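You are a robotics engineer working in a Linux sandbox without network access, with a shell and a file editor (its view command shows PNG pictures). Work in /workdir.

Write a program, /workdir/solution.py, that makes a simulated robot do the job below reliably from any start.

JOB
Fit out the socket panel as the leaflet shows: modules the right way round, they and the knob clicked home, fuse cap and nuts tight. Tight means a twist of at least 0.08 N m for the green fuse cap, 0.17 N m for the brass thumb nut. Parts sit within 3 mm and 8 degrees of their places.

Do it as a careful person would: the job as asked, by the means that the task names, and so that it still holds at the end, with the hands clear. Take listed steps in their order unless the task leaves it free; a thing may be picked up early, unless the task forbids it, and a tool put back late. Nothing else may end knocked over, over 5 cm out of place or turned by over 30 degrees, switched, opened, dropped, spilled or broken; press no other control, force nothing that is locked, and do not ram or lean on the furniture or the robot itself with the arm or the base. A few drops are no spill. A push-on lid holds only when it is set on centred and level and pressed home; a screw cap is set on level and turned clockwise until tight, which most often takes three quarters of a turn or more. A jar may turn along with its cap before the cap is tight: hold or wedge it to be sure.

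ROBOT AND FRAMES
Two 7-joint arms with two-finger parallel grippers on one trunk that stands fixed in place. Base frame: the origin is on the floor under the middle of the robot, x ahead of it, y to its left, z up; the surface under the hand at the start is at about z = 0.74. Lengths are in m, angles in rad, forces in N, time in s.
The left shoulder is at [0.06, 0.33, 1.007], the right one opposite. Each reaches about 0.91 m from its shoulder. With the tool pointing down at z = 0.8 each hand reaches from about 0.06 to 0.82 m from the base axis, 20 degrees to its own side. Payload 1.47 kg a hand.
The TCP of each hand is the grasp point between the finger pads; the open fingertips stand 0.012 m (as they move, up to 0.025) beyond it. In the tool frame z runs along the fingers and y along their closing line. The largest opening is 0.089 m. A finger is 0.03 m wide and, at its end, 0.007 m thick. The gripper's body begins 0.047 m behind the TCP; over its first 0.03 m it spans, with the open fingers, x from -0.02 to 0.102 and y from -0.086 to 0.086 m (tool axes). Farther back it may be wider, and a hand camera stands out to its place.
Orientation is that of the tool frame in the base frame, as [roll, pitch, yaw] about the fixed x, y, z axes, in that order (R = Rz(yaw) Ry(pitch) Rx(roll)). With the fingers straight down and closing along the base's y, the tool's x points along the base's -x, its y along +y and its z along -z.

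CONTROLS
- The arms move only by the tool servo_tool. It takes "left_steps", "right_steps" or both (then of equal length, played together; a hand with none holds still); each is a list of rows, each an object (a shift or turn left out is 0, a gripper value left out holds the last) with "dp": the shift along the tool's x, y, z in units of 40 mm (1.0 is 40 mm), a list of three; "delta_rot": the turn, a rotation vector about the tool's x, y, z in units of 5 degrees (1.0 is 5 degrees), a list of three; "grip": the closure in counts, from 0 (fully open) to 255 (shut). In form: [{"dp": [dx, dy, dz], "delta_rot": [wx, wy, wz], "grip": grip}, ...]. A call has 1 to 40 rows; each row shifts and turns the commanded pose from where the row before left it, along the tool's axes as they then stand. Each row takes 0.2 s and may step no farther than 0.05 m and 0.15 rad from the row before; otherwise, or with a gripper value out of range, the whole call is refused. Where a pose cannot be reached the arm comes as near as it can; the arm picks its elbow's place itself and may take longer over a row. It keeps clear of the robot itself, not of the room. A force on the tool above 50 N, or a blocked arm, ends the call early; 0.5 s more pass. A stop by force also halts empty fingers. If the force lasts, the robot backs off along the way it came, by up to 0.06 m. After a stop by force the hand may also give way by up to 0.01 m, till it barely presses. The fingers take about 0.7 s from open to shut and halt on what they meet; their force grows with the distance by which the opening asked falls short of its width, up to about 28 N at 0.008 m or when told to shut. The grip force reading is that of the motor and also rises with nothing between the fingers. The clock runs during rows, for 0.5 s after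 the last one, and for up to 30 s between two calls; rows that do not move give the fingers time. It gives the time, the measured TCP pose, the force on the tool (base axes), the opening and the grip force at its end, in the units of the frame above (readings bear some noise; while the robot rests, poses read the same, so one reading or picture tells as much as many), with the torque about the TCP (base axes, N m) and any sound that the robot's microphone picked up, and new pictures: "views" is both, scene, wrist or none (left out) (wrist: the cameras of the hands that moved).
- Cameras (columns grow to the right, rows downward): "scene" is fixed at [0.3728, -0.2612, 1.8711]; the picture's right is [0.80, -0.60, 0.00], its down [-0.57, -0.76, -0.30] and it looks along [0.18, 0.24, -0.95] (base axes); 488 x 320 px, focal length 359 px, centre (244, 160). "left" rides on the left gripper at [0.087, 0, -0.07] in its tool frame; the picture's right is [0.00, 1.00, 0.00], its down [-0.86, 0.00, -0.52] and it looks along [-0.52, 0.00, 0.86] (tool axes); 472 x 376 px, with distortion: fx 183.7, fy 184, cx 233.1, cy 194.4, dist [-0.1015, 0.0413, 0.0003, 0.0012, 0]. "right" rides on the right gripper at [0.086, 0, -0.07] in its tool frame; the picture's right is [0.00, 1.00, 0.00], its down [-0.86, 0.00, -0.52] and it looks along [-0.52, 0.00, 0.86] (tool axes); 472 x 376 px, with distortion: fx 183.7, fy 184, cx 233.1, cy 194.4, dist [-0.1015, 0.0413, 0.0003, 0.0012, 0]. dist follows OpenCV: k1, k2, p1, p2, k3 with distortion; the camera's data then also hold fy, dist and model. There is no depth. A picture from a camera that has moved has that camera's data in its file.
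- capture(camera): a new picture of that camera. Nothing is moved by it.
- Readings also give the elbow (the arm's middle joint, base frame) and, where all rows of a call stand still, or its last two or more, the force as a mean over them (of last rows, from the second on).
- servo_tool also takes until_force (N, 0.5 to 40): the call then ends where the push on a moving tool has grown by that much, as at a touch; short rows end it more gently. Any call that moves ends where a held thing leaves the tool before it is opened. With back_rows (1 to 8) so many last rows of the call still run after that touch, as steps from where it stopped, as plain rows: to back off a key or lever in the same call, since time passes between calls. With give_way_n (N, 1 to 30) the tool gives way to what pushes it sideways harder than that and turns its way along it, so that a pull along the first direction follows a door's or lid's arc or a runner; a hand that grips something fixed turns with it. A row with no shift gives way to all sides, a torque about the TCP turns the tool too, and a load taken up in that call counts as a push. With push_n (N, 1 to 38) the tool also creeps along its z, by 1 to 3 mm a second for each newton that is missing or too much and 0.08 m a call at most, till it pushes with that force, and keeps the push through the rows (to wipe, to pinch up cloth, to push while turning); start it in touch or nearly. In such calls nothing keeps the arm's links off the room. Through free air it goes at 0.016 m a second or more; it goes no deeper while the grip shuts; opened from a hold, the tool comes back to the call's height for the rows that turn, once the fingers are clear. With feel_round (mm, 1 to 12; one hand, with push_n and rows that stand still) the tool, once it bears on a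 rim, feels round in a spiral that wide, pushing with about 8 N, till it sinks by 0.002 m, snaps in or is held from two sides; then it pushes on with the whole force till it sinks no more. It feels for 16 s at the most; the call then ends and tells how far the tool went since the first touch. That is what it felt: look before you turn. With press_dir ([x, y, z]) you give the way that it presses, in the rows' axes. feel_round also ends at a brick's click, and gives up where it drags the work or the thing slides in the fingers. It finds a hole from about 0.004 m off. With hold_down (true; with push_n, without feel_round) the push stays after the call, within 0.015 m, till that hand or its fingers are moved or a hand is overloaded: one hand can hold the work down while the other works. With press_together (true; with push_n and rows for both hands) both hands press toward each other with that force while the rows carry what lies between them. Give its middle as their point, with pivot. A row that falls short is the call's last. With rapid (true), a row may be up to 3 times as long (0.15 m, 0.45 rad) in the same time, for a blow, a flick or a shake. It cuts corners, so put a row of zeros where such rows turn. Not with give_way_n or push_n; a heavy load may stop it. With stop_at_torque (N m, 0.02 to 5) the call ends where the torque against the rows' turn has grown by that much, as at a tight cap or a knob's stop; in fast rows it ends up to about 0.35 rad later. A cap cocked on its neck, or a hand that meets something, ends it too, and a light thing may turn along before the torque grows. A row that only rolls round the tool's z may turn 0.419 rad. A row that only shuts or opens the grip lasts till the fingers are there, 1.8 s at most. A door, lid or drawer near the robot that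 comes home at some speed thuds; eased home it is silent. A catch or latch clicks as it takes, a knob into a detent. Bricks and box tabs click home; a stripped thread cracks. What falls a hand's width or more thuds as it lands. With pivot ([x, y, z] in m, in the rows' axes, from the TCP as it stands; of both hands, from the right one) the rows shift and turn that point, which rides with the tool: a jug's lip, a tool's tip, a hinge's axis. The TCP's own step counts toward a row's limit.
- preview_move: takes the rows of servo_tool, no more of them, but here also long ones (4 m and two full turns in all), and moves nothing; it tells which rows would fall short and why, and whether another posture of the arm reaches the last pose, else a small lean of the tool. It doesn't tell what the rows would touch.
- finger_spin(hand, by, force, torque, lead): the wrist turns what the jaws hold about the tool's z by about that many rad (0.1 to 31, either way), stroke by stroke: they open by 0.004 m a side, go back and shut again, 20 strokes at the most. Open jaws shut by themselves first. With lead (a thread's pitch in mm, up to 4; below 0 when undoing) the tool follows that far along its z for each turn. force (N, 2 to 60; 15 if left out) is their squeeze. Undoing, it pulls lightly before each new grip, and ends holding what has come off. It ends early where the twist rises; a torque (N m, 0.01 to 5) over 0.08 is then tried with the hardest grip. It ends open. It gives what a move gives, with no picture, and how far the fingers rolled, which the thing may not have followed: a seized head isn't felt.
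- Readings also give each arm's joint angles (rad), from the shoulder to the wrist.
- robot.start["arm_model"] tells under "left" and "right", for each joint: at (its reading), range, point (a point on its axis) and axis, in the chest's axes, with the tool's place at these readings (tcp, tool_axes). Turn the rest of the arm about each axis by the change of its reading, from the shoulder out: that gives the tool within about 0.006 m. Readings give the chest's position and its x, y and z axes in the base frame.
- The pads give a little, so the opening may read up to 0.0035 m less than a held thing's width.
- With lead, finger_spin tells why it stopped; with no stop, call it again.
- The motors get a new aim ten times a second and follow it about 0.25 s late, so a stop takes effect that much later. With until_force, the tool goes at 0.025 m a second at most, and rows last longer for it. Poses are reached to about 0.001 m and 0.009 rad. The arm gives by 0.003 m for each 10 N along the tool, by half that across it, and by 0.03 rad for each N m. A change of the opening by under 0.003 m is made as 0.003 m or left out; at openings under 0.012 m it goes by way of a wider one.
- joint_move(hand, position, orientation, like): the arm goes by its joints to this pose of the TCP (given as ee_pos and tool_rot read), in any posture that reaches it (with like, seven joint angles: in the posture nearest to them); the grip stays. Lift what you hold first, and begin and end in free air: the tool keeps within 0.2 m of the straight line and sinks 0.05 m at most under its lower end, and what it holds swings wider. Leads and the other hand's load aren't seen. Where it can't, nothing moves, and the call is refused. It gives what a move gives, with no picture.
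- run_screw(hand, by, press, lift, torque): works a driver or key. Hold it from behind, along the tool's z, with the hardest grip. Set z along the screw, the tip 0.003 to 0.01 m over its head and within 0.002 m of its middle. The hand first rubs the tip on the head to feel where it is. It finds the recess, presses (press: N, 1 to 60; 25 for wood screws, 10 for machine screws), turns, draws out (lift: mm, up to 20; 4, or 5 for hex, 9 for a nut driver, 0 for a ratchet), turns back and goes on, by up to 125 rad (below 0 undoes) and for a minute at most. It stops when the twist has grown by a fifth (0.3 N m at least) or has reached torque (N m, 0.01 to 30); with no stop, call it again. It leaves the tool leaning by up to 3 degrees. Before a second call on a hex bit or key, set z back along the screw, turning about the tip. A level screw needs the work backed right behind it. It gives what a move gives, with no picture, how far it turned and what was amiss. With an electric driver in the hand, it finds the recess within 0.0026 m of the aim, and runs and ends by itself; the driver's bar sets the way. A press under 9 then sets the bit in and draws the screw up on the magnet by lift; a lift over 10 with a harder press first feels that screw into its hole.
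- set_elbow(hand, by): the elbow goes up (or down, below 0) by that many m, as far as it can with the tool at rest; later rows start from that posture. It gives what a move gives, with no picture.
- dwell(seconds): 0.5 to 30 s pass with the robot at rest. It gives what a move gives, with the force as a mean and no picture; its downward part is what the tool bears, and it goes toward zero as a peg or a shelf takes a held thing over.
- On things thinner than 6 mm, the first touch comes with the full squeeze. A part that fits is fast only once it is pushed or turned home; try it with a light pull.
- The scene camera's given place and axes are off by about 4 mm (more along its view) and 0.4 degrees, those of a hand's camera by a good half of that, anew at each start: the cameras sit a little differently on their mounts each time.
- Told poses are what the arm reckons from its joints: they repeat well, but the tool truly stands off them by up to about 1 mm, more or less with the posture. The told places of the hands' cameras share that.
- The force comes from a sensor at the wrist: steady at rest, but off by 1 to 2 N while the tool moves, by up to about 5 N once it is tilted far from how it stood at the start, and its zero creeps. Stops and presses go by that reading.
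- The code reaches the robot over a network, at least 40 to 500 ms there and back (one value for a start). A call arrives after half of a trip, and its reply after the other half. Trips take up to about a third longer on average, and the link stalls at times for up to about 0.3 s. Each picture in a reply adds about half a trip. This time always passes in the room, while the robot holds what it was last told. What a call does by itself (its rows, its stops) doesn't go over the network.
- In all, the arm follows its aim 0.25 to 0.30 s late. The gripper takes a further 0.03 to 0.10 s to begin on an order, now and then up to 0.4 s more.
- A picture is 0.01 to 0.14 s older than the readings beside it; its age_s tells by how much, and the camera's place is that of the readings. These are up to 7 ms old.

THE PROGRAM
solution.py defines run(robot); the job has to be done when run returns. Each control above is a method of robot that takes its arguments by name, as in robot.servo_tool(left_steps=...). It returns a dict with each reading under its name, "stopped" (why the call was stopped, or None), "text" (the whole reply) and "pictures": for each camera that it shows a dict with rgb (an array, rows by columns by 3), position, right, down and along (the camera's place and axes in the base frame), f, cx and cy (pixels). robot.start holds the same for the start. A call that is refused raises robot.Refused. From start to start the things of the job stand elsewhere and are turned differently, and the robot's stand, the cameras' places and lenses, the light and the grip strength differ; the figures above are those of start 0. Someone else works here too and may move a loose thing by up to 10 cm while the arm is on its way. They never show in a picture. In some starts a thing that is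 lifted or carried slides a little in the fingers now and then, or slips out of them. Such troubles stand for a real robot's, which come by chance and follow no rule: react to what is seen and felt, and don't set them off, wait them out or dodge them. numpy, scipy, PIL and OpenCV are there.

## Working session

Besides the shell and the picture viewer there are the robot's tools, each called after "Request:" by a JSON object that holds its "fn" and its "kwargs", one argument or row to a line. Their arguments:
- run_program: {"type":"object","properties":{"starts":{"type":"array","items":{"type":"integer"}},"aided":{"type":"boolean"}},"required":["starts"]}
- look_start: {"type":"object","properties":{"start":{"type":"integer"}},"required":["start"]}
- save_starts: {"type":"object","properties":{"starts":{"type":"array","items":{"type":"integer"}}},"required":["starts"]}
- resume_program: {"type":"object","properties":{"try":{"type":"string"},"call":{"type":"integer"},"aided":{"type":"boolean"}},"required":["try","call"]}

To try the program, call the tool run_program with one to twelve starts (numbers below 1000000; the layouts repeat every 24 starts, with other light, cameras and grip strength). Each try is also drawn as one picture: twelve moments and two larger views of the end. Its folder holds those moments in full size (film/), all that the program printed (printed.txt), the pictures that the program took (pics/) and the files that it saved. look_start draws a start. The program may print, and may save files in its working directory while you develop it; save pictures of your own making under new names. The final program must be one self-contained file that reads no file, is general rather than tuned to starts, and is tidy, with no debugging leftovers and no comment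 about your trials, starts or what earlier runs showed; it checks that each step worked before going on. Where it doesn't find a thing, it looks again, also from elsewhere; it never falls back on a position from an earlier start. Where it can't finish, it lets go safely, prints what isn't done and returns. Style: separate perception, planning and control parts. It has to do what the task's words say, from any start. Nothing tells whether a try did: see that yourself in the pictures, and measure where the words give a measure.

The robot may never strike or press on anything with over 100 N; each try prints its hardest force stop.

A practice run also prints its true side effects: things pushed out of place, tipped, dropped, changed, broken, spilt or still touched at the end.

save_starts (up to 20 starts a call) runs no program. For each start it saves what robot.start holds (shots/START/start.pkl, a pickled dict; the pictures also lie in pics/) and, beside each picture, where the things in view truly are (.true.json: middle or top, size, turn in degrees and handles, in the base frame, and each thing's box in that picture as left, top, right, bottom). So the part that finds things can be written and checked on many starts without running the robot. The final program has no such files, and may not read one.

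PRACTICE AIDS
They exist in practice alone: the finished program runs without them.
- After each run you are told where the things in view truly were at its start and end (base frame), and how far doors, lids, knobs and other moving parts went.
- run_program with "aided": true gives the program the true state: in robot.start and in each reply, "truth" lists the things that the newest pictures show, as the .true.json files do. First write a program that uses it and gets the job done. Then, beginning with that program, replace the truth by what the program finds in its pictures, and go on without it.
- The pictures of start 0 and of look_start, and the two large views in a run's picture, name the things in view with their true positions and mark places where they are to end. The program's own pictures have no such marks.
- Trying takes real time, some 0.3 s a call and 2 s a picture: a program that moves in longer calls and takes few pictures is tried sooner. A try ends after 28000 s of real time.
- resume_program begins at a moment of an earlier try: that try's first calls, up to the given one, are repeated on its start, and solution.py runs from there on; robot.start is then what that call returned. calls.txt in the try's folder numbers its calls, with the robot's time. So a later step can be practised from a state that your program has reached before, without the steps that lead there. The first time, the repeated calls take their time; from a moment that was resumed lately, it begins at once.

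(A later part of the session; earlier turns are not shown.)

```bash
cd /workdir; cat src/10_head.py src/15_things.py src/17_hand.py
```

```text
"""Fits out the socket panel as its leaflet shows.

The file has five parts: the shapes of the things, perception, planning, control, and the job itself.
Lengths are in metres. A thing's own frame has its origin in the middle of its foot and z up; on the
panel, x points to the row of wide bays and y to the end with the fuse holder. The mark of a module
lies on its own +x side, so a fitted module has the axes of the panel.
"""
from dataclasses import dataclass, field

import cv2
import numpy as np
from scipy import ndimage
from scipy.optimize import least_squares
from scipy.spatial import ConvexHull
from scipy.spatial.transform import Rotation

MM = 0.001
DEG = np.pi / 180
EX, EY, EZ = np.eye(3)
TABLE_Z = 0.74


# ======================================================================================================
# Geometry and shapes
# ======================================================================================================

def unit(v):
    v = np.asarray(v, float)
    return v / np.maximum(np.linalg.norm(v, axis=-1, keepdims=True), 1e-12)


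def wrap(angle):
    return (angle + np.pi) % (2 * np.pi) - np.pi


def turn(vector):
    """The rotation matrix of a rotation vector."""
    return cv2.Rodrigues(np.asarray(vector, float))[0]


def turn_vector(matrix):
    return Rotation.from_matrix(matrix).as_rotvec()


def turn_onto(a, b):
    """The smallest rotation that takes direction a onto direction b."""
    axis = np.cross(a, b)
    return turn(unit(axis) * np.arctan2(np.linalg.norm(axis), a @ b))


def angle_between(a, b):
    return float(np.arccos(np.clip(unit(a) @ unit(b), -1, 1)))


def heading(v):
    return float(np.arctan2(v[1], v[0]))


class Pose:
    """A rigid transform: rotation matrix R and position p."""

    def __init__(self, R=None, p=(0, 0, 0)):
        self.R = np.eye(3) if R is None else np.asarray(R, float)
        self.p = np.asarray(p, float)

    def __call__(self, points):
        return np.asarray(points, float) @ self.R.T + self.p

    def __mul__(self, other):
        return Pose(self.R @ other.R, self(other.p))

    def inverse(self):
        return Pose(self.R.T, -self.R.T @ self.p)

    def shifted(self, by):
        return Pose(self.R, self.p + by)

    def turned(self, R, about):
        return Pose(R @ self.R, about + R @ (self.p - about))


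def level_pose(x, y, z, yaw=0.0):
    return Pose(turn(yaw * EZ), (x, y, z))


class Solid:
    """A convex body, given by its corners."""

    def __init__(self, corners):
        self.corners = np.asarray(corners, float)
        self.hull = ConvexHull(self.corners)
        self.planes = np.unique(self.hull.equations.round(7), axis=0)

    def creases(self):
        """Yields the ends of each edge and the normals of the two faces that meet in it."""
        hull = self.hull
        for face, neighbours in enumerate(hull.neighbors):
            for k, other in enumerate(neighbours):
                normals = hull.equations[[face, other], :3]
                if other > face and normals[0] @ normals[1] < 0.9999:
                    yield self.corners[np.delete(hull.simplices[face], k)], normals

    def hides(self, points, eye):
        """Which of the points the body hides from the eye."""
        depth = points @ self.planes[:, :3].T + self.planes[:, 3] + 0.3 * MM
        rate = (eye - points) @ self.planes[:, :3].T
        cross = -depth / np.where(np.abs(rate) < 1e-9, 1e-9, rate)
        enters = np.where(rate < 0, cross, 0).max(axis=1)
        leaves = np.where(rate >= 0, cross, 1).min(axis=1)
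        return np.maximum(enters, 0) < np.minimum(leaves, 1)


def rectangle(size_x, size_y, z, x=0.0, y=0.0):
    """The corners of a level rectangle, anticlockwise; sizes are given in mm, as in all shapes."""
    signs = [(1, 1), (-1, 1), (-1, -1), (1, -1)]
    return np.array([(x + a * size_x / 2, y + b * size_y / 2, z) for a, b in signs]) * MM


def circle(diameter, z, x=0.0, y=0.0, count=24):
    a = np.arange(count) * 2 * np.pi / count
    return np.stack([x + diameter / 2 * np.cos(a), y + diameter / 2 * np.sin(a), np.full(count, z)], axis=1) * MM


def block(size_x, size_y, low, high, x=0.0, y=0.0):
    return Solid(np.vstack([rectangle(size_x, size_y, z, x, y) for z in (low, high)]))


def cylinder(diameter, low, high, x=0.0, y=0.0):
    return Solid(np.vstack([circle(diameter, z, x, y) for z in (low, high)]))


class Shape:
    """Convex solids, with outlines drawn on their upper faces, as the points along their edges.

    An outline is a loop of corners and a shade: -1 where its inside is darker than what surrounds it,
    +1 where it is lighter, 0 where either may be.
    """

    def __init__(self, solids, outlines=(), spacing=2.5 * MM, edges=None):
        self.solids = list(solids)
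        self.corners = np.vstack([solid.corners for solid in self.solids])
        self.low, self.high = self.corners.min(axis=0), self.corners.max(axis=0)
        self.centre = (self.low + self.high) / 2
        if edges is None:
            rows = []
            for solid in self.solids:
                for ends, normals in solid.creases():
                    rows += self._sample(ends, normals, 0, spacing)
            for loop, shade in outlines:
                for ends in zip(loop, np.roll(loop, -1, axis=0)):
                    rows += self._sample(ends, (EZ, EZ), shade, spacing)
            edges = [np.array(column) for column in zip(*rows)]
        self.points, self.along, self.face_a, self.face_b, self.shade = edges
        bend = (self.face_a * self.face_b).sum(axis=1)
        self.rounded = (bend > 0.9) & (bend < 0.99999)

    @staticmethod
    def _sample(ends, normals, shade, spacing):
        a, b = ends
        count = max(1, round(np.linalg.norm(b - a) / spacing))
        return [(a + (b - a) * (k + 0.5) / count, unit(b - a), *normals, shade) for k in range(count)]

    @classmethod
    def joined(cls, members, near, radius):
        """One shape of several shapes at their poses, with only the edges within radius of a point."""
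        solids = [Solid(pose(solid.corners)) for shape, pose in members for solid in shape.solids]
        edges = [(pose(s.points), s.along @ pose.R.T, s.face_a @ pose.R.T, s.face_b @ pose.R.T, s.shade)
                 for s, pose in members]
        edges = [np.concatenate(column) for column in zip(*edges)]
        keep = np.linalg.norm(edges[0] - near, axis=1) < radius
        return cls(solids, edges=[column[keep] for column in edges])

    def seen_from(self, eye):
        """The indices of the edge points that show from the eye, which is given in the shape's frame."""
        sight = unit(eye - self.points)
        a, b = (sight * self.face_a).sum(axis=1), (sight * self.face_b).sum(axis=1)
        index = np.flatnonzero(np.where(self.rounded, a * b < 0, np.maximum(a, b) > 0.12))
        if len(self.solids) > 1:
            for solid in self.solids:
                index = index[~solid.hides(self.points[index], eye)]
        return index

@dataclass(eq=False)
class Kind:
    """A kind of part.

    colour is in units of the bench top's. marks are the discs (x, y, diameter, shade) on its face, at
    height face. While it is being fitted, the fingers must stay grip_height over its foot.
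    """
    name: str
    solids: list
    colour: tuple
    grip_height: float
    marks: list = ()
    face: float = 0.0
    windows: list = ()
    round: bool = False

    def __post_init__(self):
        outlines = [(circle(size, self.face, x, y, 12), shade) for x, y, size, shade in self.marks if size > 5]
        outlines += [(loop, 0) for loop in self.windows]
        self.shape = Shape(self.solids, outlines, spacing=(4 if self.windows else 2) * MM)
        self.body = Shape(self.solids[:1])
        self.size = self.body.high - self.body.low


def switch(name, colour):
    rocker = np.vstack([rectangle(24, 15, 31), rectangle(24, 15, 33.4) + np.outer([-1, 1, 1, -1], 1.5 * MM * EZ)])
    return Kind(name, [block(32, 22, 0, 31), Solid(rocker)], colour, 19, [(7, 0, 6.5, -1)], 32.6)


PANEL_HEIGHT, BAY_DEPTH, PLATE_THICKNESS = 30, 16, 8
WIDE_ROW, NARROW_ROW = 33.5, -33.5
COLUMNS = [142.5 - 57 * k for k in range(6)]
STUDS = [(x, y) for y in (-190, 190) for x in (NARROW_ROW, WIDE_ROW)]
BAYS = ([rectangle(42.8, 42.8, PANEL_HEIGHT, WIDE_ROW, y) for y in COLUMNS[1:]]
        + [rectangle(32.8, 22.8, PANEL_HEIGHT, NARROW_ROW, y) for y in COLUMNS[:1] + COLUMNS[2:]]
        + [circle(18.6, PANEL_HEIGHT, NARROW_ROW, COLUMNS[1])])
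PANEL = Shape([block(138, 420, 0, PANEL_HEIGHT), cylinder(18.4, PANEL_HEIGHT, 48, WIDE_ROW, COLUMNS[0])],
              [(loop, -1) for loop in BAYS], spacing=3 * MM)
PANEL_FITTINGS = Shape([cylinder(6, PANEL_HEIGHT, 50, x, y) for x, y in STUDS]
                       + [block(24, 464, 0, 8), block(12, 36, 0, 22, 30, -226)])
RACK = Shape([block(160, 9, 0, 12, 42, y) for y in (-113, 113)] + [block(12, 220, 0, 6, 42)])

WHITE, CREAM = (1.25, 1.23, 1.22), (1.16, 1.08, 0.9)
MODULE_BODY = block(42, 42, 0, 32)
DIAL = [(r * np.cos(a), r * np.sin(a), 2.2, 1) for a in np.arange(-135, 136, 27) * DEG for r in (14.7, 17.3)]
PORTS = [(x, y, 5, -0.5) for x in (3.5, -7.5) for y in (-5, 0, 5)]
STUD_HOLES = [circle(7, PLATE_THICKNESS, 0, y, 8) for y in (-190, 190)]

SOCKET = Kind("socket", [MODULE_BODY], WHITE, 19, [(10, 0, 8, -1), (-8, 9, 5.6, -1), (-8, -9, 5.6, -1)], 32)
CHARGER = Kind("charger", [MODULE_BODY], (0.38, 0.43, 0.55), 19, PORTS + [(14, 0, 5, 1)], 32)
TIMER = Kind("timer", [MODULE_BODY, cylinder(6, 32, 42)], (0.23, 0.4, 0.68), 19, DIAL, 32)
WHITE_SWITCH = switch("white switch", WHITE)
RED_SWITCH = switch("red switch", (0.82, 0.24, 0.24))
PILOT = Kind("pilot light", [Solid(np.vstack([circle(18, 0), circle(18, 29.5), circle(12, 33)]))],
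             (1.0, 0.6, 0.24), 18.5, round=True)
KNOB = Kind("timer knob", [cylinder(24, 0, 16)], (0.26, 0.28, 0.32), 3, round=True)
FUSE = Kind("fuse", [cylinder(6, 0, 32)], (1.05, 1.03, 1.0), 20.5, round=True)
FUSE_STAND = Kind("fuse stand", [block(40, 40, 0, 14), cylinder(6, 14, 36)], (0.78, 0.62, 0.42), 3)
FUSE_IN_STAND = Pose(p=4 * MM * EZ)
CAP = Kind("fuse cap", [cylinder(24.8, 0, 27.5)], (0.22, 0.54, 0.34), 12, round=True)
NUT = Kind("thumb nut", [cylinder(24.8, 0, 13)], (0.68, 0.55, 0.19), 3, round=True)
NARROW_PLATE = Kind("narrow plate", [block(46, 410, 0, PLATE_THICKNESS)], CREAM, 1, windows=(
    [rectangle(34, 24, PLATE_THICKNESS, 0, y) for y in COLUMNS[:1] + COLUMNS[2:]]
    + [circle(20, PLATE_THICKNESS, 0, COLUMNS[1])] + STUD_HOLES))
WIDE_PLATE = Kind("wide plate", [block(56, 410, 0, PLATE_THICKNESS)], CREAM, 1, windows=(
    [rectangle(44, 44, PLATE_THICKNESS, 0, y) for y in COLUMNS[1:]]
    + [circle(28, PLATE_THICKNESS, 0, COLUMNS[0])] + STUD_HOLES))
PLATES = (NARROW_PLATE, WIDE_PLATE)


@dataclass(eq=False)
class Part:
    """A part where it was last seen; sure tells that its way round is known."""
    kind: Kind
    pose: Pose
    match: float = 1.0
    sure: bool = False
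    views: list = field(default_factory=list)

    @property
    def centre(self):
        return self.pose(self.kind.body.centre)

    @property
    def corners(self):
        return self.pose(self.kind.shape.corners)

    @property
    def upright(self):
        return self.pose.R[2, 2] > 0.9


@dataclass(eq=False)
class Seat:
    """A place of the leaflet. In the panel's frame, the part's foot ends at foot and enters at rim, in mm."""
    kind: Kind
    x: float
    y: float
    foot: float
    rim: float
    fastening: str
    torque: float = 0.0
    grip_height: float = 0.0

    @property
    def pose(self):
        return Pose(p=np.array([self.x, self.y, self.foot]) * MM)

    def __str__(self):
        return f"the {self.kind.name} at {self.y:.0f} mm in the {'wide' if self.x > 0 else 'narrow'} row"


def bay(kind, row, column):
    return Seat(kind, row, COLUMNS[column], PANEL_HEIGHT - BAY_DEPTH, PANEL_HEIGHT, "click")


LEAFLET = ([bay(SOCKET, WIDE_ROW, column) for column in (2, 3, 4)]
           + [bay(CHARGER, WIDE_ROW, 5), bay(TIMER, WIDE_ROW, 1)]
           + [bay(WHITE_SWITCH, NARROW_ROW, column) for column in (5, 4, 3, 2)]
           + [bay(PILOT, NARROW_ROW, 1), bay(RED_SWITCH, NARROW_ROW, 0)]
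           + [Seat(KNOB, WIDE_ROW, COLUMNS[1], 47, 56, "click"), Seat(FUSE, WIDE_ROW, COLUMNS[0], 30, 48, "loose")]
           + [Seat(CAP, WIDE_ROW, COLUMNS[0], 39, 62, "thread", 0.13)]
           + [Seat(NARROW_PLATE, NARROW_ROW, 0, 30, 50, "loose"), Seat(WIDE_PLATE, WIDE_ROW, 0, 30, 67, "loose")]
           + [Seat(NUT, x, y, 38, 50, "thread", 0.26) for x, y in STUDS])



FULL_OPENING = 0.0887


def fingertip(opening):
    """How far the fingertips stand beyond the TCP at this opening."""
    return float(np.interp(opening / MM, [0, 10, 30, 40, 51, 61, 75, 89],
                           [24.5, 25.4, 25.3, 24.3, 23.0, 21.4, 17.4, 12.4])) * MM


def finger_solids(opening, _known={}):
    """The fingers and their links in the tool's frame."""
    key = round(opening / MM * 2)
    if key not in _known:
        gap, tip = key / 4, fingertip(opening) / MM
        _known[key] = []
        for side in (-1, 1):
            link = [rectangle(32, 20, tip - 42, 0, side * (gap + 10)), rectangle(40, 50, -47, 0, side * 40)]
            _known[key] += [block(30, 7, tip - 18, tip, 0, side * (gap + 3.5)),
                            block(30, 14, tip - 42, tip - 18, 0, side * (gap + 7)), Solid(np.vstack(link))]
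    return _known[key]



def surface_points(solids, spacing):
    """Points all over the faces of the solids."""
    points = []
    for solid in solids:
        for a, b, c in solid.corners[solid.hull.simplices]:
            count = int(max(np.linalg.norm(b - a), np.linalg.norm(c - a), np.linalg.norm(c - b)) / spacing) + 1
            i, j = np.triu_indices(count + 1)
            points.append(a + np.outer(j - i, b - a) / count + np.outer(i, c - a) / count)
    points = np.vstack(points)
    return points[np.unique(np.rint(points / spacing * 1.5), axis=0, return_index=True)[1]]


HAND_BODY = surface_points([block(44, 172, -77, -47), block(48, 56, -100, -47, 82), block(80, 130, -150, -77),
                            cylinder(100, -300, -150)], 22 * MM)


def finger_points(opening, _known={}):
    key = round(opening / MM)
    if key not in _known:
        solids = finger_solids(key * MM)
        edges = Shape(solids[0:2] + solids[3:5], spacing=5 * MM)
        _known[key] = np.vstack([edges.points, edges.corners, solids[2].corners, solids[5].corners])
    return _known[key]
```

```bash
cd /workdir; cat src/40_control.py src/50_job.py
```

```text
# ======================================================================================================
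# Control
# ======================================================================================================

STILL = {"dp": [0, 0, 0]}


class Mishap(Exception):
    """Something has not gone as planned; the step may be tried again."""


class Arm:
    """One arm. aim is the pose that its rows have asked for, pose the one that it reads."""

    def __init__(self, robot, side):
        self.robot, self.side = robot, side
        self.mount, self.camera = np.zeros(6), None
        self.parked, self.heard = False, ""
        self._read(robot.start)
        self.aim = self.pose
        self.start_view = self._view(robot.start)

    def _read(self, reply):
        angles, place = reply[self.side + "_tool_rot"], reply[self.side + "_ee_pos"]
        self.pose = Pose(Rotation.from_euler("xyz", angles).as_matrix(), place)
        self.opening = reply[self.side + "_gripper_width"]
        self.force = np.array(reply[self.side + "_ft_force"])
        self.heard += " " + str(reply.get("heard", ""))
        self.stopped, self.text = reply["stopped"], reply["text"]

    def _view(self, reply):
        view = View(reply["pictures"][self.side], self.mount, self.pose, self.opening)
        self.camera = self.pose.inverse() * view.pose
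        return view

    def look(self):
        return self._view(self.robot.capture(camera=self.side))

    def rows(self, rows, **options):
        """Plays the rows; tells whether they ran to their end."""
        self.parked = False
        for first in range(0, len(rows), 40):
            self._read(self.robot.servo_tool(**{self.side + "_steps": rows[first:first + 40]}, **options))
            if self.stopped:
                self.aim = self.pose
                return False
        return True

    def follow(self, corners, opening=None, step=0.04, rest=0, **options):
        """Moves through the poses; tells whether it came to the last one without a stop."""
        rows = []
        for corner in corners:
            for pose in between(self.side, self.aim, corner, step):
                change = self.aim.inverse() * pose
                rows.append({"dp": (change.p / 0.04).tolist(), "delta_rot": (turn_vector(change.R) / 5 / DEG).tolist()})
                self.aim = pose
        if opening is not None:
            rows[min(2, len(rows) - 1)]["grip"] = closure(opening)
        return self.rows(rows + [STILL] * rest, **options)

    def move(self, corners, **options):
        if not self.follow(corners, **options):
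            raise Mishap(f"the {self.side} arm was stopped: {self.stopped}")

    def trim(self, goal, shift=0.5 * MM, angle=0.4 * DEG, tries=2):
        """Takes out what the arm stands off the goal."""
        for _ in range(tries):
            error = self.pose.inverse() * goal
            if np.linalg.norm(error.p) < shift and np.linalg.norm(turn_vector(error.R)) < angle:
                return
            self.aim = self.pose
            self.move([goal], rest=1)
        if np.linalg.norm(self.pose.p - goal.p) > 4 * MM or angle_between(self.pose.R[:, 0], goal.R[:, 0]) > 3 * DEG:
            self.aim = self.pose
            raise Mishap(f"the {self.side} arm falls short of its goal")

    def feel_down(self, goal, force=4, step=4 * MM):
        """Goes to the goal unless it touches something first; tells whether it did touch."""
        if self.follow([goal], step=step, until_force=force):
            return False
        if "push" not in self.stopped and "force" not in self.stopped:
            raise Mishap(f"the {self.side} arm was stopped: {self.stopped}")
        return True

    def feel_in(self, force, radius):
        """Feels round on a rim until the held part sinks in."""
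        down = self.pose.R.T @ -EZ
        self.rows([STILL] * 5, push_n=force, feel_round=radius, press_dir=down.round(4).tolist())
        self.aim = self.pose

    def set_opening(self, opening):
        self.rows([{"grip": closure(opening)}])

    def rise(self, by=HOVER):
        self.move([self.aim.shifted(by * EZ)], step=0.02)

    def spin(self, angle, lead, torque):
        """Screws the held part on; tells whether the twist has risen to the torque."""
        self._read(self.robot.finger_spin(hand=self.side, by=angle, lead=lead, torque=torque))
        self.aim = self.pose
        return "rose to the torque" in self.text

    def take_posture(self, place):
        """Brings the hand to the place, pointing down, with the elbow up and the wrist's joints in mid range."""
        towards = azimuth(self.side, place)
        self.move([Pose(turn(wrap(towards - azimuth(self.side, self.aim.p)) * EZ) @ self.aim.R, place)])
        goal = Pose(hand_turn(towards, 0), place)
        like = [-towards if self.side == "left" else towards, 0, 0, 1.6, 0, 1.4, 0]
        self._read(self.robot.joint_move(hand=self.side, position=place.tolist(), like=like,
                                         orientation=Rotation.from_matrix(goal.R).as_euler("xyz").tolist()))
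        self.aim = self.pose if self.stopped else goal


def closure(opening):
    return int(np.clip(round(255 * (1 - opening / FULL_OPENING)), 0, 255))


# ======================================================================================================
# The job
# ======================================================================================================

PARTS = {SOCKET: 3, CHARGER: 1, TIMER: 1, WHITE_SWITCH: 4, RED_SWITCH: 1, PILOT: 1, KNOB: 1, FUSE_STAND: 1,
         CAP: 1, NARROW_PLATE: 1, WIDE_PLATE: 1, NUT: 4}

# For the left hand, in the panel's frame: the TCP's place and height, the hand's twist and its lean.
SURVEY = [(-0.12, 0.10, 0.90, 110, 0), (0.02, 0.07, 0.90, 10, 0), (0.04, 0.18, 0.90, -110, 0),
          (0.24, 0.39, 0.90, 0, 30), (0.06, 0.34, 0.90, 0, 30), (-0.12, 0.32, 0.90, 0, 15)]


class GivenUp(Exception):
    """A step cannot be done."""


class Job:
    def __init__(self, robot):
        self.robot = robot
        self.arms = {side: Arm(robot, side) for side in SIDES}
        self.wanted = dict(PARTS)
        self.bench = None
        self.done = []

    # ---- getting about

    def travel(self, arm, goal, room, opening=None, load=None):
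        """Parks the other arm and brings this one to the goal. load holds the points of a held part."""
        for other in self.arms.values():
            if other is not arm:
                self.park(other, room)
        arm.move(plan_route(arm.side, arm.aim, goal, room, arm.opening, load), opening=opening, rest=1)

    def park(self, arm, room):
        if not arm.parked:
            place = np.array([0.33, SHOULDERS[arm.side][1], 1.0])
            arm.move(plan_route(arm.side, arm.aim, Pose(hand_turn(0, 0), place), room, arm.opening))
            arm.parked = True

    # ---- looking

    def look_round(self, arm):
        """Views of this arm's half of the bench and of the panel."""
        room, views = Room(self.bench), []
        mirror = 1 if arm.side == "left" else -1
        for far, left, z, twisted, lean in SURVEY:
            place = np.r_[self.bench.panel((far, mirror * left, 0))[:2], z]
            yaw = azimuth(arm.side, place) + mirror * twisted * DEG
            self.travel(arm, Pose(hand_turn(yaw, lean * DEG), place), room, FULL_OPENING)
            views.append(arm.look())
        return views

    def survey(self):
        """Finds the panel, calibrates the hand cameras on it, and finds the parts."""
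        views = [View(self.robot.start["pictures"]["scene"])] + [arm.start_view for arm in self.arms.values()]
        for arm in self.arms.values():
            arm.take_posture(np.array([0.42, 0.8 * SHOULDERS[arm.side][1], 1.04]))
        panel = find_panel(views) or find_panel(views + [arm.look() for arm in self.arms.values()])
        if panel is None:
            raise GivenUp("the panel was not found")
        self.bench, views, panels = Bench(panel), [], []
        for arm in self.arms.values():
            own = self.look_round(arm)
            arm.mount, panel = calibrate(own, self.bench.panel)
            views += own
            panels.append(np.r_[panel.p, heading(panel.R[:, 0])])
        self.bench = Bench(level_pose(*np.mean(panels, axis=0)))
        self.bench.find_parts(self.wanted, views)
        self.bench.find_surroundings(views)

    def look_at(self, point, direction, distance):
        room = Room(self.bench)
        side, pose = plan_look(point, unit(direction), distance, self.arms["left"].camera, room)
        self.travel(self.arms[side], pose, room, FULL_OPENING)
        return self.arms[side].look()

    def search(self, kind, near):
        """Looks for parts of the kind: first around the point near, then all over the bench."""
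        wanted, known = {kind: self.wanted[kind]}, len(self.bench.of_kind(kind))
        if near is not None:
            views = []
            for direction in ((-0.2, 0.3, 1), (0.2, -0.3, 1)):
                views.append(self.look_at(np.r_[near[:2], TABLE_Z], direction, 0.26))
                self.bench.find_parts(wanted, views)
                if len(self.bench.of_kind(kind)) > known:
                    return
        views = [view for arm in self.arms.values() for view in self.look_round(arm)]
        self.bench.find_parts(wanted, views)

    def lose(self, part):
        """Forgets a part that is not where it was thought to be, and looks for it."""
        self.bench.loose.remove(part)
        self.search(part.kind, part.centre)

    def inspect(self, part):
        """Looks at the part from one side after another until its way round is known."""
        for _ in range(6):
            if part.sure:
                return
            face = part.pose.R[:, 2]
            if not part.kind.marks:
                direction = EZ + (0.7 * unit(SHOULDERS["left"] - part.centre) if abs(face[2]) > 0.5 else 0)
            elif face[2] < -0.5:
                break
            else:
                direction = 1.2 * EZ + face
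            if not find_again(part, self.look_at(part.centre, direction, 0.16)):
                self.lose(part)
                raise Mishap(f"the {part.kind.name} is not where it was")
            orient(part)

    def look_in_hand(self, arm, part, grasp):
        """Sets the part's pose and the grasp's hold to what the camera shows; gives the view."""
        view = arm.look()
        part.pose, match = find_held(part.kind, arm.pose * grasp.hold.inverse(), view)
        grasp.hold = part.pose.inverse() * arm.pose
        return view

    # ---- taking and putting down

    def pick(self, part, grasp, room):
        """Takes the part and lifts it. The fuse is taken from its stand, which stays."""
        arm = self.arms[grasp.side]
        self.travel(arm, (part.pose * grasp.hold).shifted(HOVER * EZ), room, grasp.opening)
        seen = self.bench.of_kind(FUSE_STAND)[0] if part not in self.bench.loose else part
        if not find_again(seen, arm.look()):
            self.lose(seen)
            raise Mishap(f"the {part.kind.name} is not where it was")
        if seen is not part:
            part.pose.p = seen.pose(FUSE_IN_STAND.p)
        goal = part.pose * grasp.hold
        above = goal.shifted((part.corners[:, 2].max() + 6 * MM - goal(finger_points(grasp.opening))[:, 2].min()) * EZ)
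        arm.move([above], rest=1)
        arm.trim(above, MM, DEG, 1)
        if arm.feel_down(goal, 5):
            if arm.pose.p[2] - goal.p[2] > 3 * MM:
                raise Mishap(f"the fingers met something on their way to the {part.kind.name}")
            arm.rise(MM)
        arm.set_opening(0)
        if abs(arm.opening - grasp.width) > (0.5 * grasp.width if grasp.askew else 3 * MM):
            arm.set_opening(max(grasp.opening, arm.opening + 4 * MM))
            raise Mishap(f"the fingers did not close on the {part.kind.name} as planned")
        grasp.hold, grasp.width = goal.inverse() * arm.pose, arm.opening
        grasp.hold = (part.pose.inverse() * goal).shifted(part.pose.R.T @ off_closing_line(arm.pose.p - goal.p, goal))
        self.held = part, grasp
        if seen is not part:
            self.bench.loose.remove(seen)
            self.bench.fixtures.append((FUSE_STAND.body, seen.pose))
            self.bench.loose.append(part)
            self.wanted[FUSE] = self.wanted.pop(FUSE_STAND)
        arm.rise(0.03)

    def carry(self, part, grasp, end, height, room):
        """Brings the held part to this height over its end pose and looks at it there."""
        arm = self.arms[grasp.side]
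        load = grasp.hold.inverse()(part.kind.body.points[::3])
        self.travel(arm, end.shifted(height * EZ) * grasp.hold, room, load=load)
        if arm.opening < 0.5 * grasp.width:
            raise Mishap(f"the {part.kind.name} has slipped out")
        return self.look_in_hand(arm, part, grasp)

    def let_go(self, grasp, gap):
        arm = self.arms[grasp.side]
        arm.set_opening(grasp.width + 2 * gap)
        self.held = None
        arm.rise()

    def set_down(self, part, grasp, end, room):
        """Puts the held part on the bench."""
        arm = self.arms[grasp.side]
        self.carry(part, grasp, end, 0.03, room)
        goal = end * grasp.hold
        arm.move([goal.shifted(8 * MM * EZ)])
        arm.feel_down(goal.shifted(-6 * MM * EZ), 3, 2 * MM)
        part.pose = resting(part.kind, end.R, (arm.pose * grasp.hold.inverse())(part.kind.body.centre), TABLE_Z)
        part.views, part.sure = [], part.kind in PLATES or len(ways_round(part.kind)) == 1
        self.let_go(grasp, 6 * MM)
        if grasp.askew:
            self.lose(part)

    # ---- fitting

    def offer(self, part, grasp, seat, end, room):
        """Lowers the held part into its seat until it bears; gives the tool's pose for the part fully home."""
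        arm, entry = self.arms[grasp.side], (seat.rim - seat.foot) * MM
        in_panel = self.bench.panel.inverse() * end
        view = self.carry(part, grasp, end, entry + 0.016, room)
        panel = self.bench.locate_panel(view, seat.pose.p, 0.3 if part.kind in PLATES else 0.11,
                                        [(part.kind.shape, part.pose)])
        home = panel * in_panel * grasp.hold
        above = home.shifted((entry + 4 * MM) * EZ)
        arm.move([above], step=0.01, rest=1)
        if part.kind in PLATES:
            arm.trim(above, 0.3 * MM, 0.1 * DEG, 4)
        else:
            arm.trim(above)
        arm.heard = ""
        arm.feel_down(home.shifted(-4 * MM * EZ), 4, 2 * MM)
        return home

    def fit(self, part, grasp, seat, end, room):
        """Brings the held part home in its seat and lets go of it."""
        arm = self.arms[grasp.side]
        home = self.offer(part, grasp, seat, end, room)

        def left_to_go():
            return arm.pose.p[2] - home.p[2]

        if seat.fastening == "thread":
            if part.kind is NUT or left_to_go() > 9 * MM:
                arm.feel_in(8, 3)
            self.held = None
            for _ in range(5):
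                if arm.spin(25, 2 if part.kind is CAP else 1, seat.torque):
                    break
            if left_to_go() > 2.5 * MM:
                raise GivenUp(f"{seat} did not screw down")
            arm.rise()
            return
        if left_to_go() > (5.5 if seat.fastening == "click" else 2.5) * MM:
            arm.feel_in(10, 4)
        if left_to_go() > (5.5 if seat.fastening == "click" else 2.5) * MM:
            raise Mishap(f"{seat} did not go in")
        if seat.fastening == "click" and "snap" not in arm.heard:
            arm.feel_down(arm.aim.shifted(-25 * MM * EZ), 38, MM)
            if "snap" not in arm.heard:
                raise GivenUp(f"{seat} did not click home")
        self.let_go(grasp, 3.5 * MM)

    def next_part(self, seat):
        """The loose part for the seat; the fuse is given as it stands in its stand."""
        kind = FUSE_STAND if seat.kind is FUSE and FUSE_STAND in self.wanted else seat.kind
        if not self.bench.of_kind(kind):
            self.search(kind, None)
        if not self.bench.of_kind(kind):
            raise Mishap(f"the {seat.kind.name} was not found")
        target = self.bench.panel(seat.pose.p)
        part = min(self.bench.of_kind(kind), key=lambda p: (bool(p.views), np.linalg.norm(p.centre - target)))
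        return Part(FUSE, part.pose * FUSE_IN_STAND, sure=True) if kind is FUSE_STAND else part

    def recover(self):
        for arm in self.arms.values():
            if not arm.parked:
                arm.aim = arm.pose
                arm.rise(0.03)
        if self.held:
            part, grasp = self.held
            arm = self.arms[grasp.side]
            part.pose = arm.pose * grasp.hold.inverse()
            if arm.opening < 0.5 * grasp.width:
                self.held = None
                self.lose(part)
            else:
                raise GivenUp("holding")

    def fill(self, seat):
        """Does one step of the leaflet."""
        self.held, avoid = None, []
        for _ in range(10):
            try:
                part = self.next_part(seat)
                self.inspect(part)
                room = Room(self.bench, part if part in self.bench.loose else self.bench.of_kind(FUSE_STAND)[0])
                move = plan_move(part, seat, room, avoid)
                if move is None:
                    raise GivenUp(f"the {part.kind.name} is out of reach")
                avoid.append(part.pose * move.grasp.hold)
                self.pick(part, move.grasp, room)
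                avoid.pop()
                if not move.seats:
                    self.set_down(part, move.grasp, move.end, room)
                    continue
                self.fit(part, move.grasp, seat, move.end, room)
            except Mishap as mishap:
                print(f"Trying again: {mishap}.")
                self.recover()
                continue
            self.bench.loose.remove(part)
            self.bench.fitted.append((seat.kind, seat.pose))
            self.wanted[seat.kind] -= 1
            self.done.append(seat)
            return
        raise GivenUp(f"{seat} could not be fitted")

    def finish(self):
        if self.bench:
            for arm in self.arms.values():
                self.park(arm, Room(self.bench))


def off_closing_line(shift, tool):
    return shift - tool.R[:, 1] * (tool.R[:, 1] @ shift)


def run(robot):
    job = Job(robot)
    try:
        job.survey()
        for seat in LEAFLET:
            job.fill(seat)
    except (GivenUp, Mishap) as reason:
        print(f"Stopping: {reason}.")
    job.finish()
    for seat in LEAFLET:
        if seat not in job.done:
            print(f"Not done: {seat}.")
```

```bash
cd /workdir; cat src/20_view.py src/25_panel.py
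```

```text
# ======================================================================================================
# Perception
# ======================================================================================================

HAND_ROW = 328  # below this row a hand camera sees only the gripper's body


def sample(image, pixels):
    """The image's values at the pixels, interpolated; zero outside of it."""
    flat = np.ascontiguousarray(pixels, np.float32).reshape(-1, 2)
    count = len(flat)
    padded = np.zeros((count // 1024 + 1, 1024, 2), np.float32)
    padded.reshape(-1, 2)[:count] = flat
    values = cv2.remap(image, padded, None, cv2.INTER_LINEAR).reshape(-1, *image.shape[2:])
    return values[:count].reshape(pixels.shape[:-1] + image.shape[2:])


class View:
    """A picture with its camera. The mount is the camera's error of place and axes, in its own frame."""

    def __init__(self, picture, mount=None, tool=None, opening=None):
        u, _, vt = np.linalg.svd(np.column_stack([picture[k] for k in ("right", "down", "along")]))
        self.told = Pose(u @ vt, picture["position"])
        self.focal = np.array([picture["f"], picture.get("fy", picture["f"])], float)
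        self.middle = np.array([picture["cx"], picture["cy"]], float) - 0.5
        self.dist = np.asarray(picture.get("dist", np.zeros(5)), float)
        self.image = np.asarray(picture["rgb"], np.float32)
        self.tool, self.opening = tool, opening
        self.set_mount(np.zeros(6) if mount is None else mount)
        smooth = cv2.GaussianBlur(self.image, (0, 0), 0.6)
        self.slope_u = cv2.Scharr(smooth, -1, 1, 0) / 32
        self.slope_v = cv2.Scharr(smooth, -1, 0, 1) / 32
        self.noise = float(np.percentile(np.sqrt((self.slope_u ** 2 + self.slope_v ** 2).mean(axis=2)), 40))
        self._ridges = self._colours = self._open = None

    def set_mount(self, mount):
        self.pose = self.told * Pose(turn(mount[3:]), mount[:3])
        self.eye = self.pose.p

    def project(self, points):
        local = (np.asarray(points, float) - self.eye) @ self.pose.R
        depth = np.maximum(local[..., 2], 1e-3)
        x, y = np.clip(local[..., 0] / depth, -3, 3), np.clip(local[..., 1] / depth, -3, 3)
        k1, k2, p1, p2, k3 = self.dist
        r2 = x * x + y * y
        radial = 1 + r2 * (k1 + r2 * (k2 + r2 * k3))
        bent = np.stack([x * radial + 2 * p1 * x * y + p2 * (r2 + 2 * x * x),
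                         y * radial + 2 * p2 * x * y + p1 * (r2 + 2 * y * y)], axis=-1)
        return self.middle + self.focal * bent

    def pixel_size(self, points):
        return np.linalg.norm(points - self.eye, axis=-1) / self.focal[0]

    def inside(self, pixels, border=3):
        height, width = self.image.shape[:2]
        u, v = pixels[..., 0], pixels[..., 1]
        return (u > border) & (v > border) & (u < width - 1 - border) & (v < height - 1 - border)

    def shows(self, points, pixels):
        """Which of the points are in the picture and not behind the camera's own hand."""
        shown = self.inside(pixels)
        if self.tool is not None:
            shown &= pixels[..., 1] < HAND_ROW
            to_tool = self.tool.inverse()
            for solid in finger_solids(self.opening):
                shown &= ~solid.hides(to_tool(points), to_tool(self.eye))
        return shown

    def open_area(self):
        """An image that is 1 where the camera's own hand does not cover the picture."""
        if self._open is None:
            self._open = np.ones(self.image.shape[:2], np.float32)
            if self.tool is not None:
                self._open[HAND_ROW:] = 0
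                for solid in finger_solids(self.opening):
                    outline = cv2.convexHull(np.rint(self.project(self.tool(solid.corners))).astype(np.int32))
                    cv2.fillConvexPoly(self._open, outline, 0)
                self._open = cv2.erode(self._open, np.ones((13, 13), np.uint8))
        return self._open

    def colours(self):
        """The picture in units of the bench top's colour."""
        if self._colours is None:
            pixels = self.project(Grid(15 * MM, (0.3, -0.45), (0.85, 0.5)).at_height(TABLE_Z))
            values = sample(self.image, pixels)[sample(self.open_area(), pixels) > 0.99]
            if len(values) < 20:
                values = self.image[::8, ::8].reshape(-1, 3)
            low, high = np.percentile(values.mean(axis=1), [55, 90])
            bench = np.median(values[(values.mean(axis=1) >= low) & (values.mean(axis=1) <= high)], axis=0)
            self._colours = self.image / np.maximum(bench, 1)
        return self._colours

    def ridges(self, soft):
        """The structure tensor of the picture, scaled to about 1 on the crest of every clear edge."""
        if self._ridges is None:
            u, v = self.slope_u, self.slope_v
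            tensor = np.dstack([(u * u).mean(axis=2), (u * v).mean(axis=2), (v * v).mean(axis=2)])
            peak = cv2.dilate(tensor[..., 0] + tensor[..., 2], np.ones((3, 3), np.uint8))
            tensor /= (peak + (2.2 * self.noise) ** 2)[..., None]
            self._ridges = tensor, cv2.GaussianBlur(tensor, (0, 0), 0.8)
        return self._ridges[soft]

    def edge_strength(self, pixels, normals, soft=False):
        tensor = sample(self.ridges(soft), pixels)
        a, b = normals[..., 0], normals[..., 1]
        return tensor[..., 0] * a * a + 2 * tensor[..., 1] * a * b + tensor[..., 2] * b * b

    def nearest_edges(self, pixels, normals, shade, reach):
        """For each pixel, how far along its normal the best fitting edge lies, and how clear that is."""
        steps = np.arange(-np.ceil(2 * reach) - 1, np.ceil(2 * reach) + 2) / 2
        line = pixels[:, None] + steps[:, None] * normals[:, None]
        slope = (sample(self.slope_u, line) * normals[:, None, :1]
                 + sample(self.slope_v, line) * normals[:, None, 1:])
        size = np.sqrt((slope ** 2).mean(axis=2))
        size[slope.mean(axis=2) * shade[:, None] < 0] = 0
        before, here, after = size[:, :-2], size[:, 1:-1], size[:, 2:]
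        clear = here ** 2 / (here ** 2 + (3 * self.noise) ** 2) * ((here >= before) & (here > after))
        merit = clear * (here / (here.max(axis=1, keepdims=True) + 1e-6)) ** 0.3
        merit *= np.exp(-0.5 * (steps[1:-1] / reach) ** 2)
        pick = np.arange(len(pixels)), merit.argmax(axis=1)
        curve = np.minimum(before[pick] - 2 * here[pick] + after[pick], -1e-6)
        offset = steps[1:-1][pick[1]] + np.clip(0.25 * (before[pick] - after[pick]) / curve, -0.25, 0.25)
        return offset, clear[pick]


def edges_in_view(shape, pose, view, hidden_by=()):
    """The shape's edge points that the view shows: their places, pixels, normals in the picture and shades."""
    index = shape.seen_from(pose.inverse()(view.eye))
    points = pose(shape.points[index])
    pixels = view.project(points)
    shown = view.shows(points, pixels)
    for other, other_pose in hidden_by:
        back = other_pose.inverse()
        for solid in other.solids:
            shown &= ~solid.hides(back(points), back(view.eye))
    index, points, pixels = index[shown], points[shown], pixels[shown]
    along = unit(view.project(points + 0.2 * MM * shape.along[index] @ pose.R.T) - pixels)
    return points, pixels, np.stack([along[:, 1], -along[:, 0]], axis=1), shape.shade[index]


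def slide_search(shape, pose, views, radius, step=2 * MM):
    """Slides the pose level over a disc; gives the best match of edges and the pose where it is."""
    shifts = np.mgrid[-radius:radius + 1e-6:step, -radius:radius + 1e-6:step].reshape(2, -1).T
    shifts = shifts[np.linalg.norm(shifts, axis=1) <= radius * 1.1]
    total, count = np.zeros(len(shifts)), 3
    for view in views:
        points, pixels, normals, _ = edges_in_view(shape, pose, view)
        if len(points):
            rate = np.stack([view.project(points + MM * axis) - pixels for axis in (EX, EY)]) / MM
            total += view.edge_strength(pixels + np.tensordot(shifts, rate, 1), normals, soft=True).sum(axis=1)
            count += len(points)
    return total.max() / count, pose.shifted(np.r_[shifts[total.argmax()], 0])


def fit_pose(shape, pose, views, spread, reaches=(3, 2, 1.5, 1.2), hidden_by=(), axes=np.eye(3)):
    """Moves the pose until the shape's edges lie on those of the views.

    spread is how far the pose may be off, in three shifts and three turns along the given axes.
    """
    moved = np.zeros(6)
    for reach in reaches:
        centre = pose(shape.centre)
        matrix, vector = np.diag(1 / np.square(spread)), -moved / np.square(spread)
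        for view in views:
            points, pixels, normals, shade = edges_in_view(shape, pose, view, hidden_by)
            if len(points) == 0:
                continue
            offset, clear = view.nearest_edges(pixels, normals, shade, reach)
            rate = np.stack([((view.project(points + 0.1 * MM * axis) - pixels) * normals).sum(axis=1)
                             for axis in axes.T], axis=1) / (0.1 * MM)
            rate = np.hstack([rate, np.cross((points - centre) @ axes, rate)])
            weight = clear / (1 + (offset / (0.5 * reach)) ** 2) ** 2
            matrix = matrix + rate.T @ (rate * weight[:, None])
            vector = vector + rate.T @ (weight * offset)
        step = np.linalg.solve(matrix, vector)
        moved += step
        pose = pose.turned(turn(axes @ step[3:]), centre).shifted(axes @ step[:3])
    return pose


def edge_match(shape, pose, views, hidden_by=()):
    """The share, from 0 to 1, of the shape's edges that the views bear out."""
    strengths = [view.edge_strength(*edges_in_view(shape, pose, view, hidden_by)[1:3]) for view in views]
    strengths = np.concatenate(strengths)
    return float(strengths.sum() / (len(strengths) + 3))


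class Grid:
    """A level grid over the bench."""

    def __init__(self, cell, low=(0.2, -0.75), high=(1.1, 0.85)):
        self.cell, self.low = cell, np.array(low)
        x, y = np.meshgrid(*(np.arange(a, b, cell) for a, b in zip(low, high)), indexing="ij")
        self.xy = np.dstack([x, y])
        self.shape = x.shape

    def at_height(self, z):
        return np.dstack([self.xy, np.full(self.shape, z)])

    def index(self, points):
        cells = np.rint((points[..., :2] - self.low) / self.cell).astype(int)
        return np.clip(cells[..., 0], 0, self.shape[0] - 1), np.clip(cells[..., 1], 0, self.shape[1] - 1)

    def outline(self, points):
        """The convex outline of the points, in the form that OpenCV draws with shift=4."""
        cells = (points[:, 1::-1] - self.low[::-1]) / self.cell
        return cv2.convexHull(np.rint(cells * 16).astype(np.int32))


def find_slab(views, kind_of_colour, shape, windows, z):
    """The level pose of the long shape whose top, at height z, stands out most by kind_of_colour(colours)."""
    grid = Grid(3 * MM)
    total, count = np.zeros(grid.shape, np.float32), np.full(grid.shape, 0.3, np.float32)
    for view in views:
        pixels = view.project(grid.at_height(z))
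        seen = sample(view.open_area(), pixels) > 0.99
        total += seen * (kind_of_colour(sample(view.colours(), pixels)) - 0.5)
        count += seen
    best = -np.inf, None
    offsets = np.dstack(np.mgrid[-85:86, -85:86]) * grid.cell
    for yaw in np.arange(-35, 35.1, 1.0) * DEG:
        local = offsets @ turn(yaw * EZ)[:2, :2]
        beyond = (np.abs(local) - shape.high[:2]).max(axis=2)
        kernel = (beyond < 0) - 1.0 * ((beyond >= 0) & (beyond < 12 * MM))
        for loop in windows:
            kernel[((local > loop.min(axis=0)[:2]) & (local < loop.max(axis=0)[:2])).all(axis=2)] = -1
        response = cv2.filter2D((total / count).astype(np.float32), -1, kernel.astype(np.float32))
        at = np.unravel_index(response.argmax(), grid.shape)
        if response[at] > best[0]:
            best = response[at], level_pose(*grid.xy[at], 0, yaw)
    return best[1]


def level_spread(shift, yaw, height=1e-5):
    return np.array([shift, shift, height, 1e-5, 1e-5, yaw])


def settle_slab(shape, rough, views):
    """Fits a long level shape whose pose is known to about 15 mm and 2 degrees."""
    tries = [slide_search(shape, rough.turned(turn(yaw * DEG * EZ), rough.p), views, 16 * MM)
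             for yaw in np.arange(-3, 3.1, 0.5)]
    return fit_pose(shape, max(tries, key=lambda t: t[0])[1], views, level_spread(3 * MM, DEG), (3, 2, 2))


def find_panel(views):
    """The panel's pose from views of the whole bench, or None."""
    rough = find_slab(views, lambda c: (c.mean(axis=2) < 0.58) * 1.0, PANEL, (), TABLE_Z + 25 * MM)
    pose = settle_slab(PANEL, rough.shifted(TABLE_Z * EZ), views)
    return pose if edge_match(PANEL, pose, views) > 0.25 else None


def calibrate(views, panel):
    """Finds the error of a hand camera's mount from views of the panel with the hand turned several ways."""
    panel = settle_slab(PANEL, panel, views)
    state = np.r_[np.zeros(6), panel.p[:2], heading(panel.R[:, 0])]

    def apply(x):
        for view in views:
            view.set_mount(x[:6])
        return level_pose(x[6], x[7], TABLE_Z, x[8])

    def misfit(x):
        pose = apply(x)
        rows = [((view.project(pose(points)) - found) * normals).sum(axis=1) * weight
                for view, points, found, normals, weight in matches]
        return np.concatenate(rows + [x[:3] / (4 * MM), x[3:6] / (0.5 * DEG)])

    for reach in (5, 4, 3, 2, 1.5, 1.5):
        pose, matches = apply(state), []
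        for view in views:
            points, pixels, normals, shade = edges_in_view(PANEL, pose, view)
            offset, clear = view.nearest_edges(pixels, normals, shade, reach)
            weight = clear * np.where(shade == 0, 0.4, 1)
            matches.append((view, pose.inverse()(points), pixels + normals * offset[:, None], normals, weight))
        state = least_squares(misfit, state, loss="cauchy", f_scale=reach / 4, x_scale=MM, max_nfev=10).x
    return state[:6], apply(state)
```

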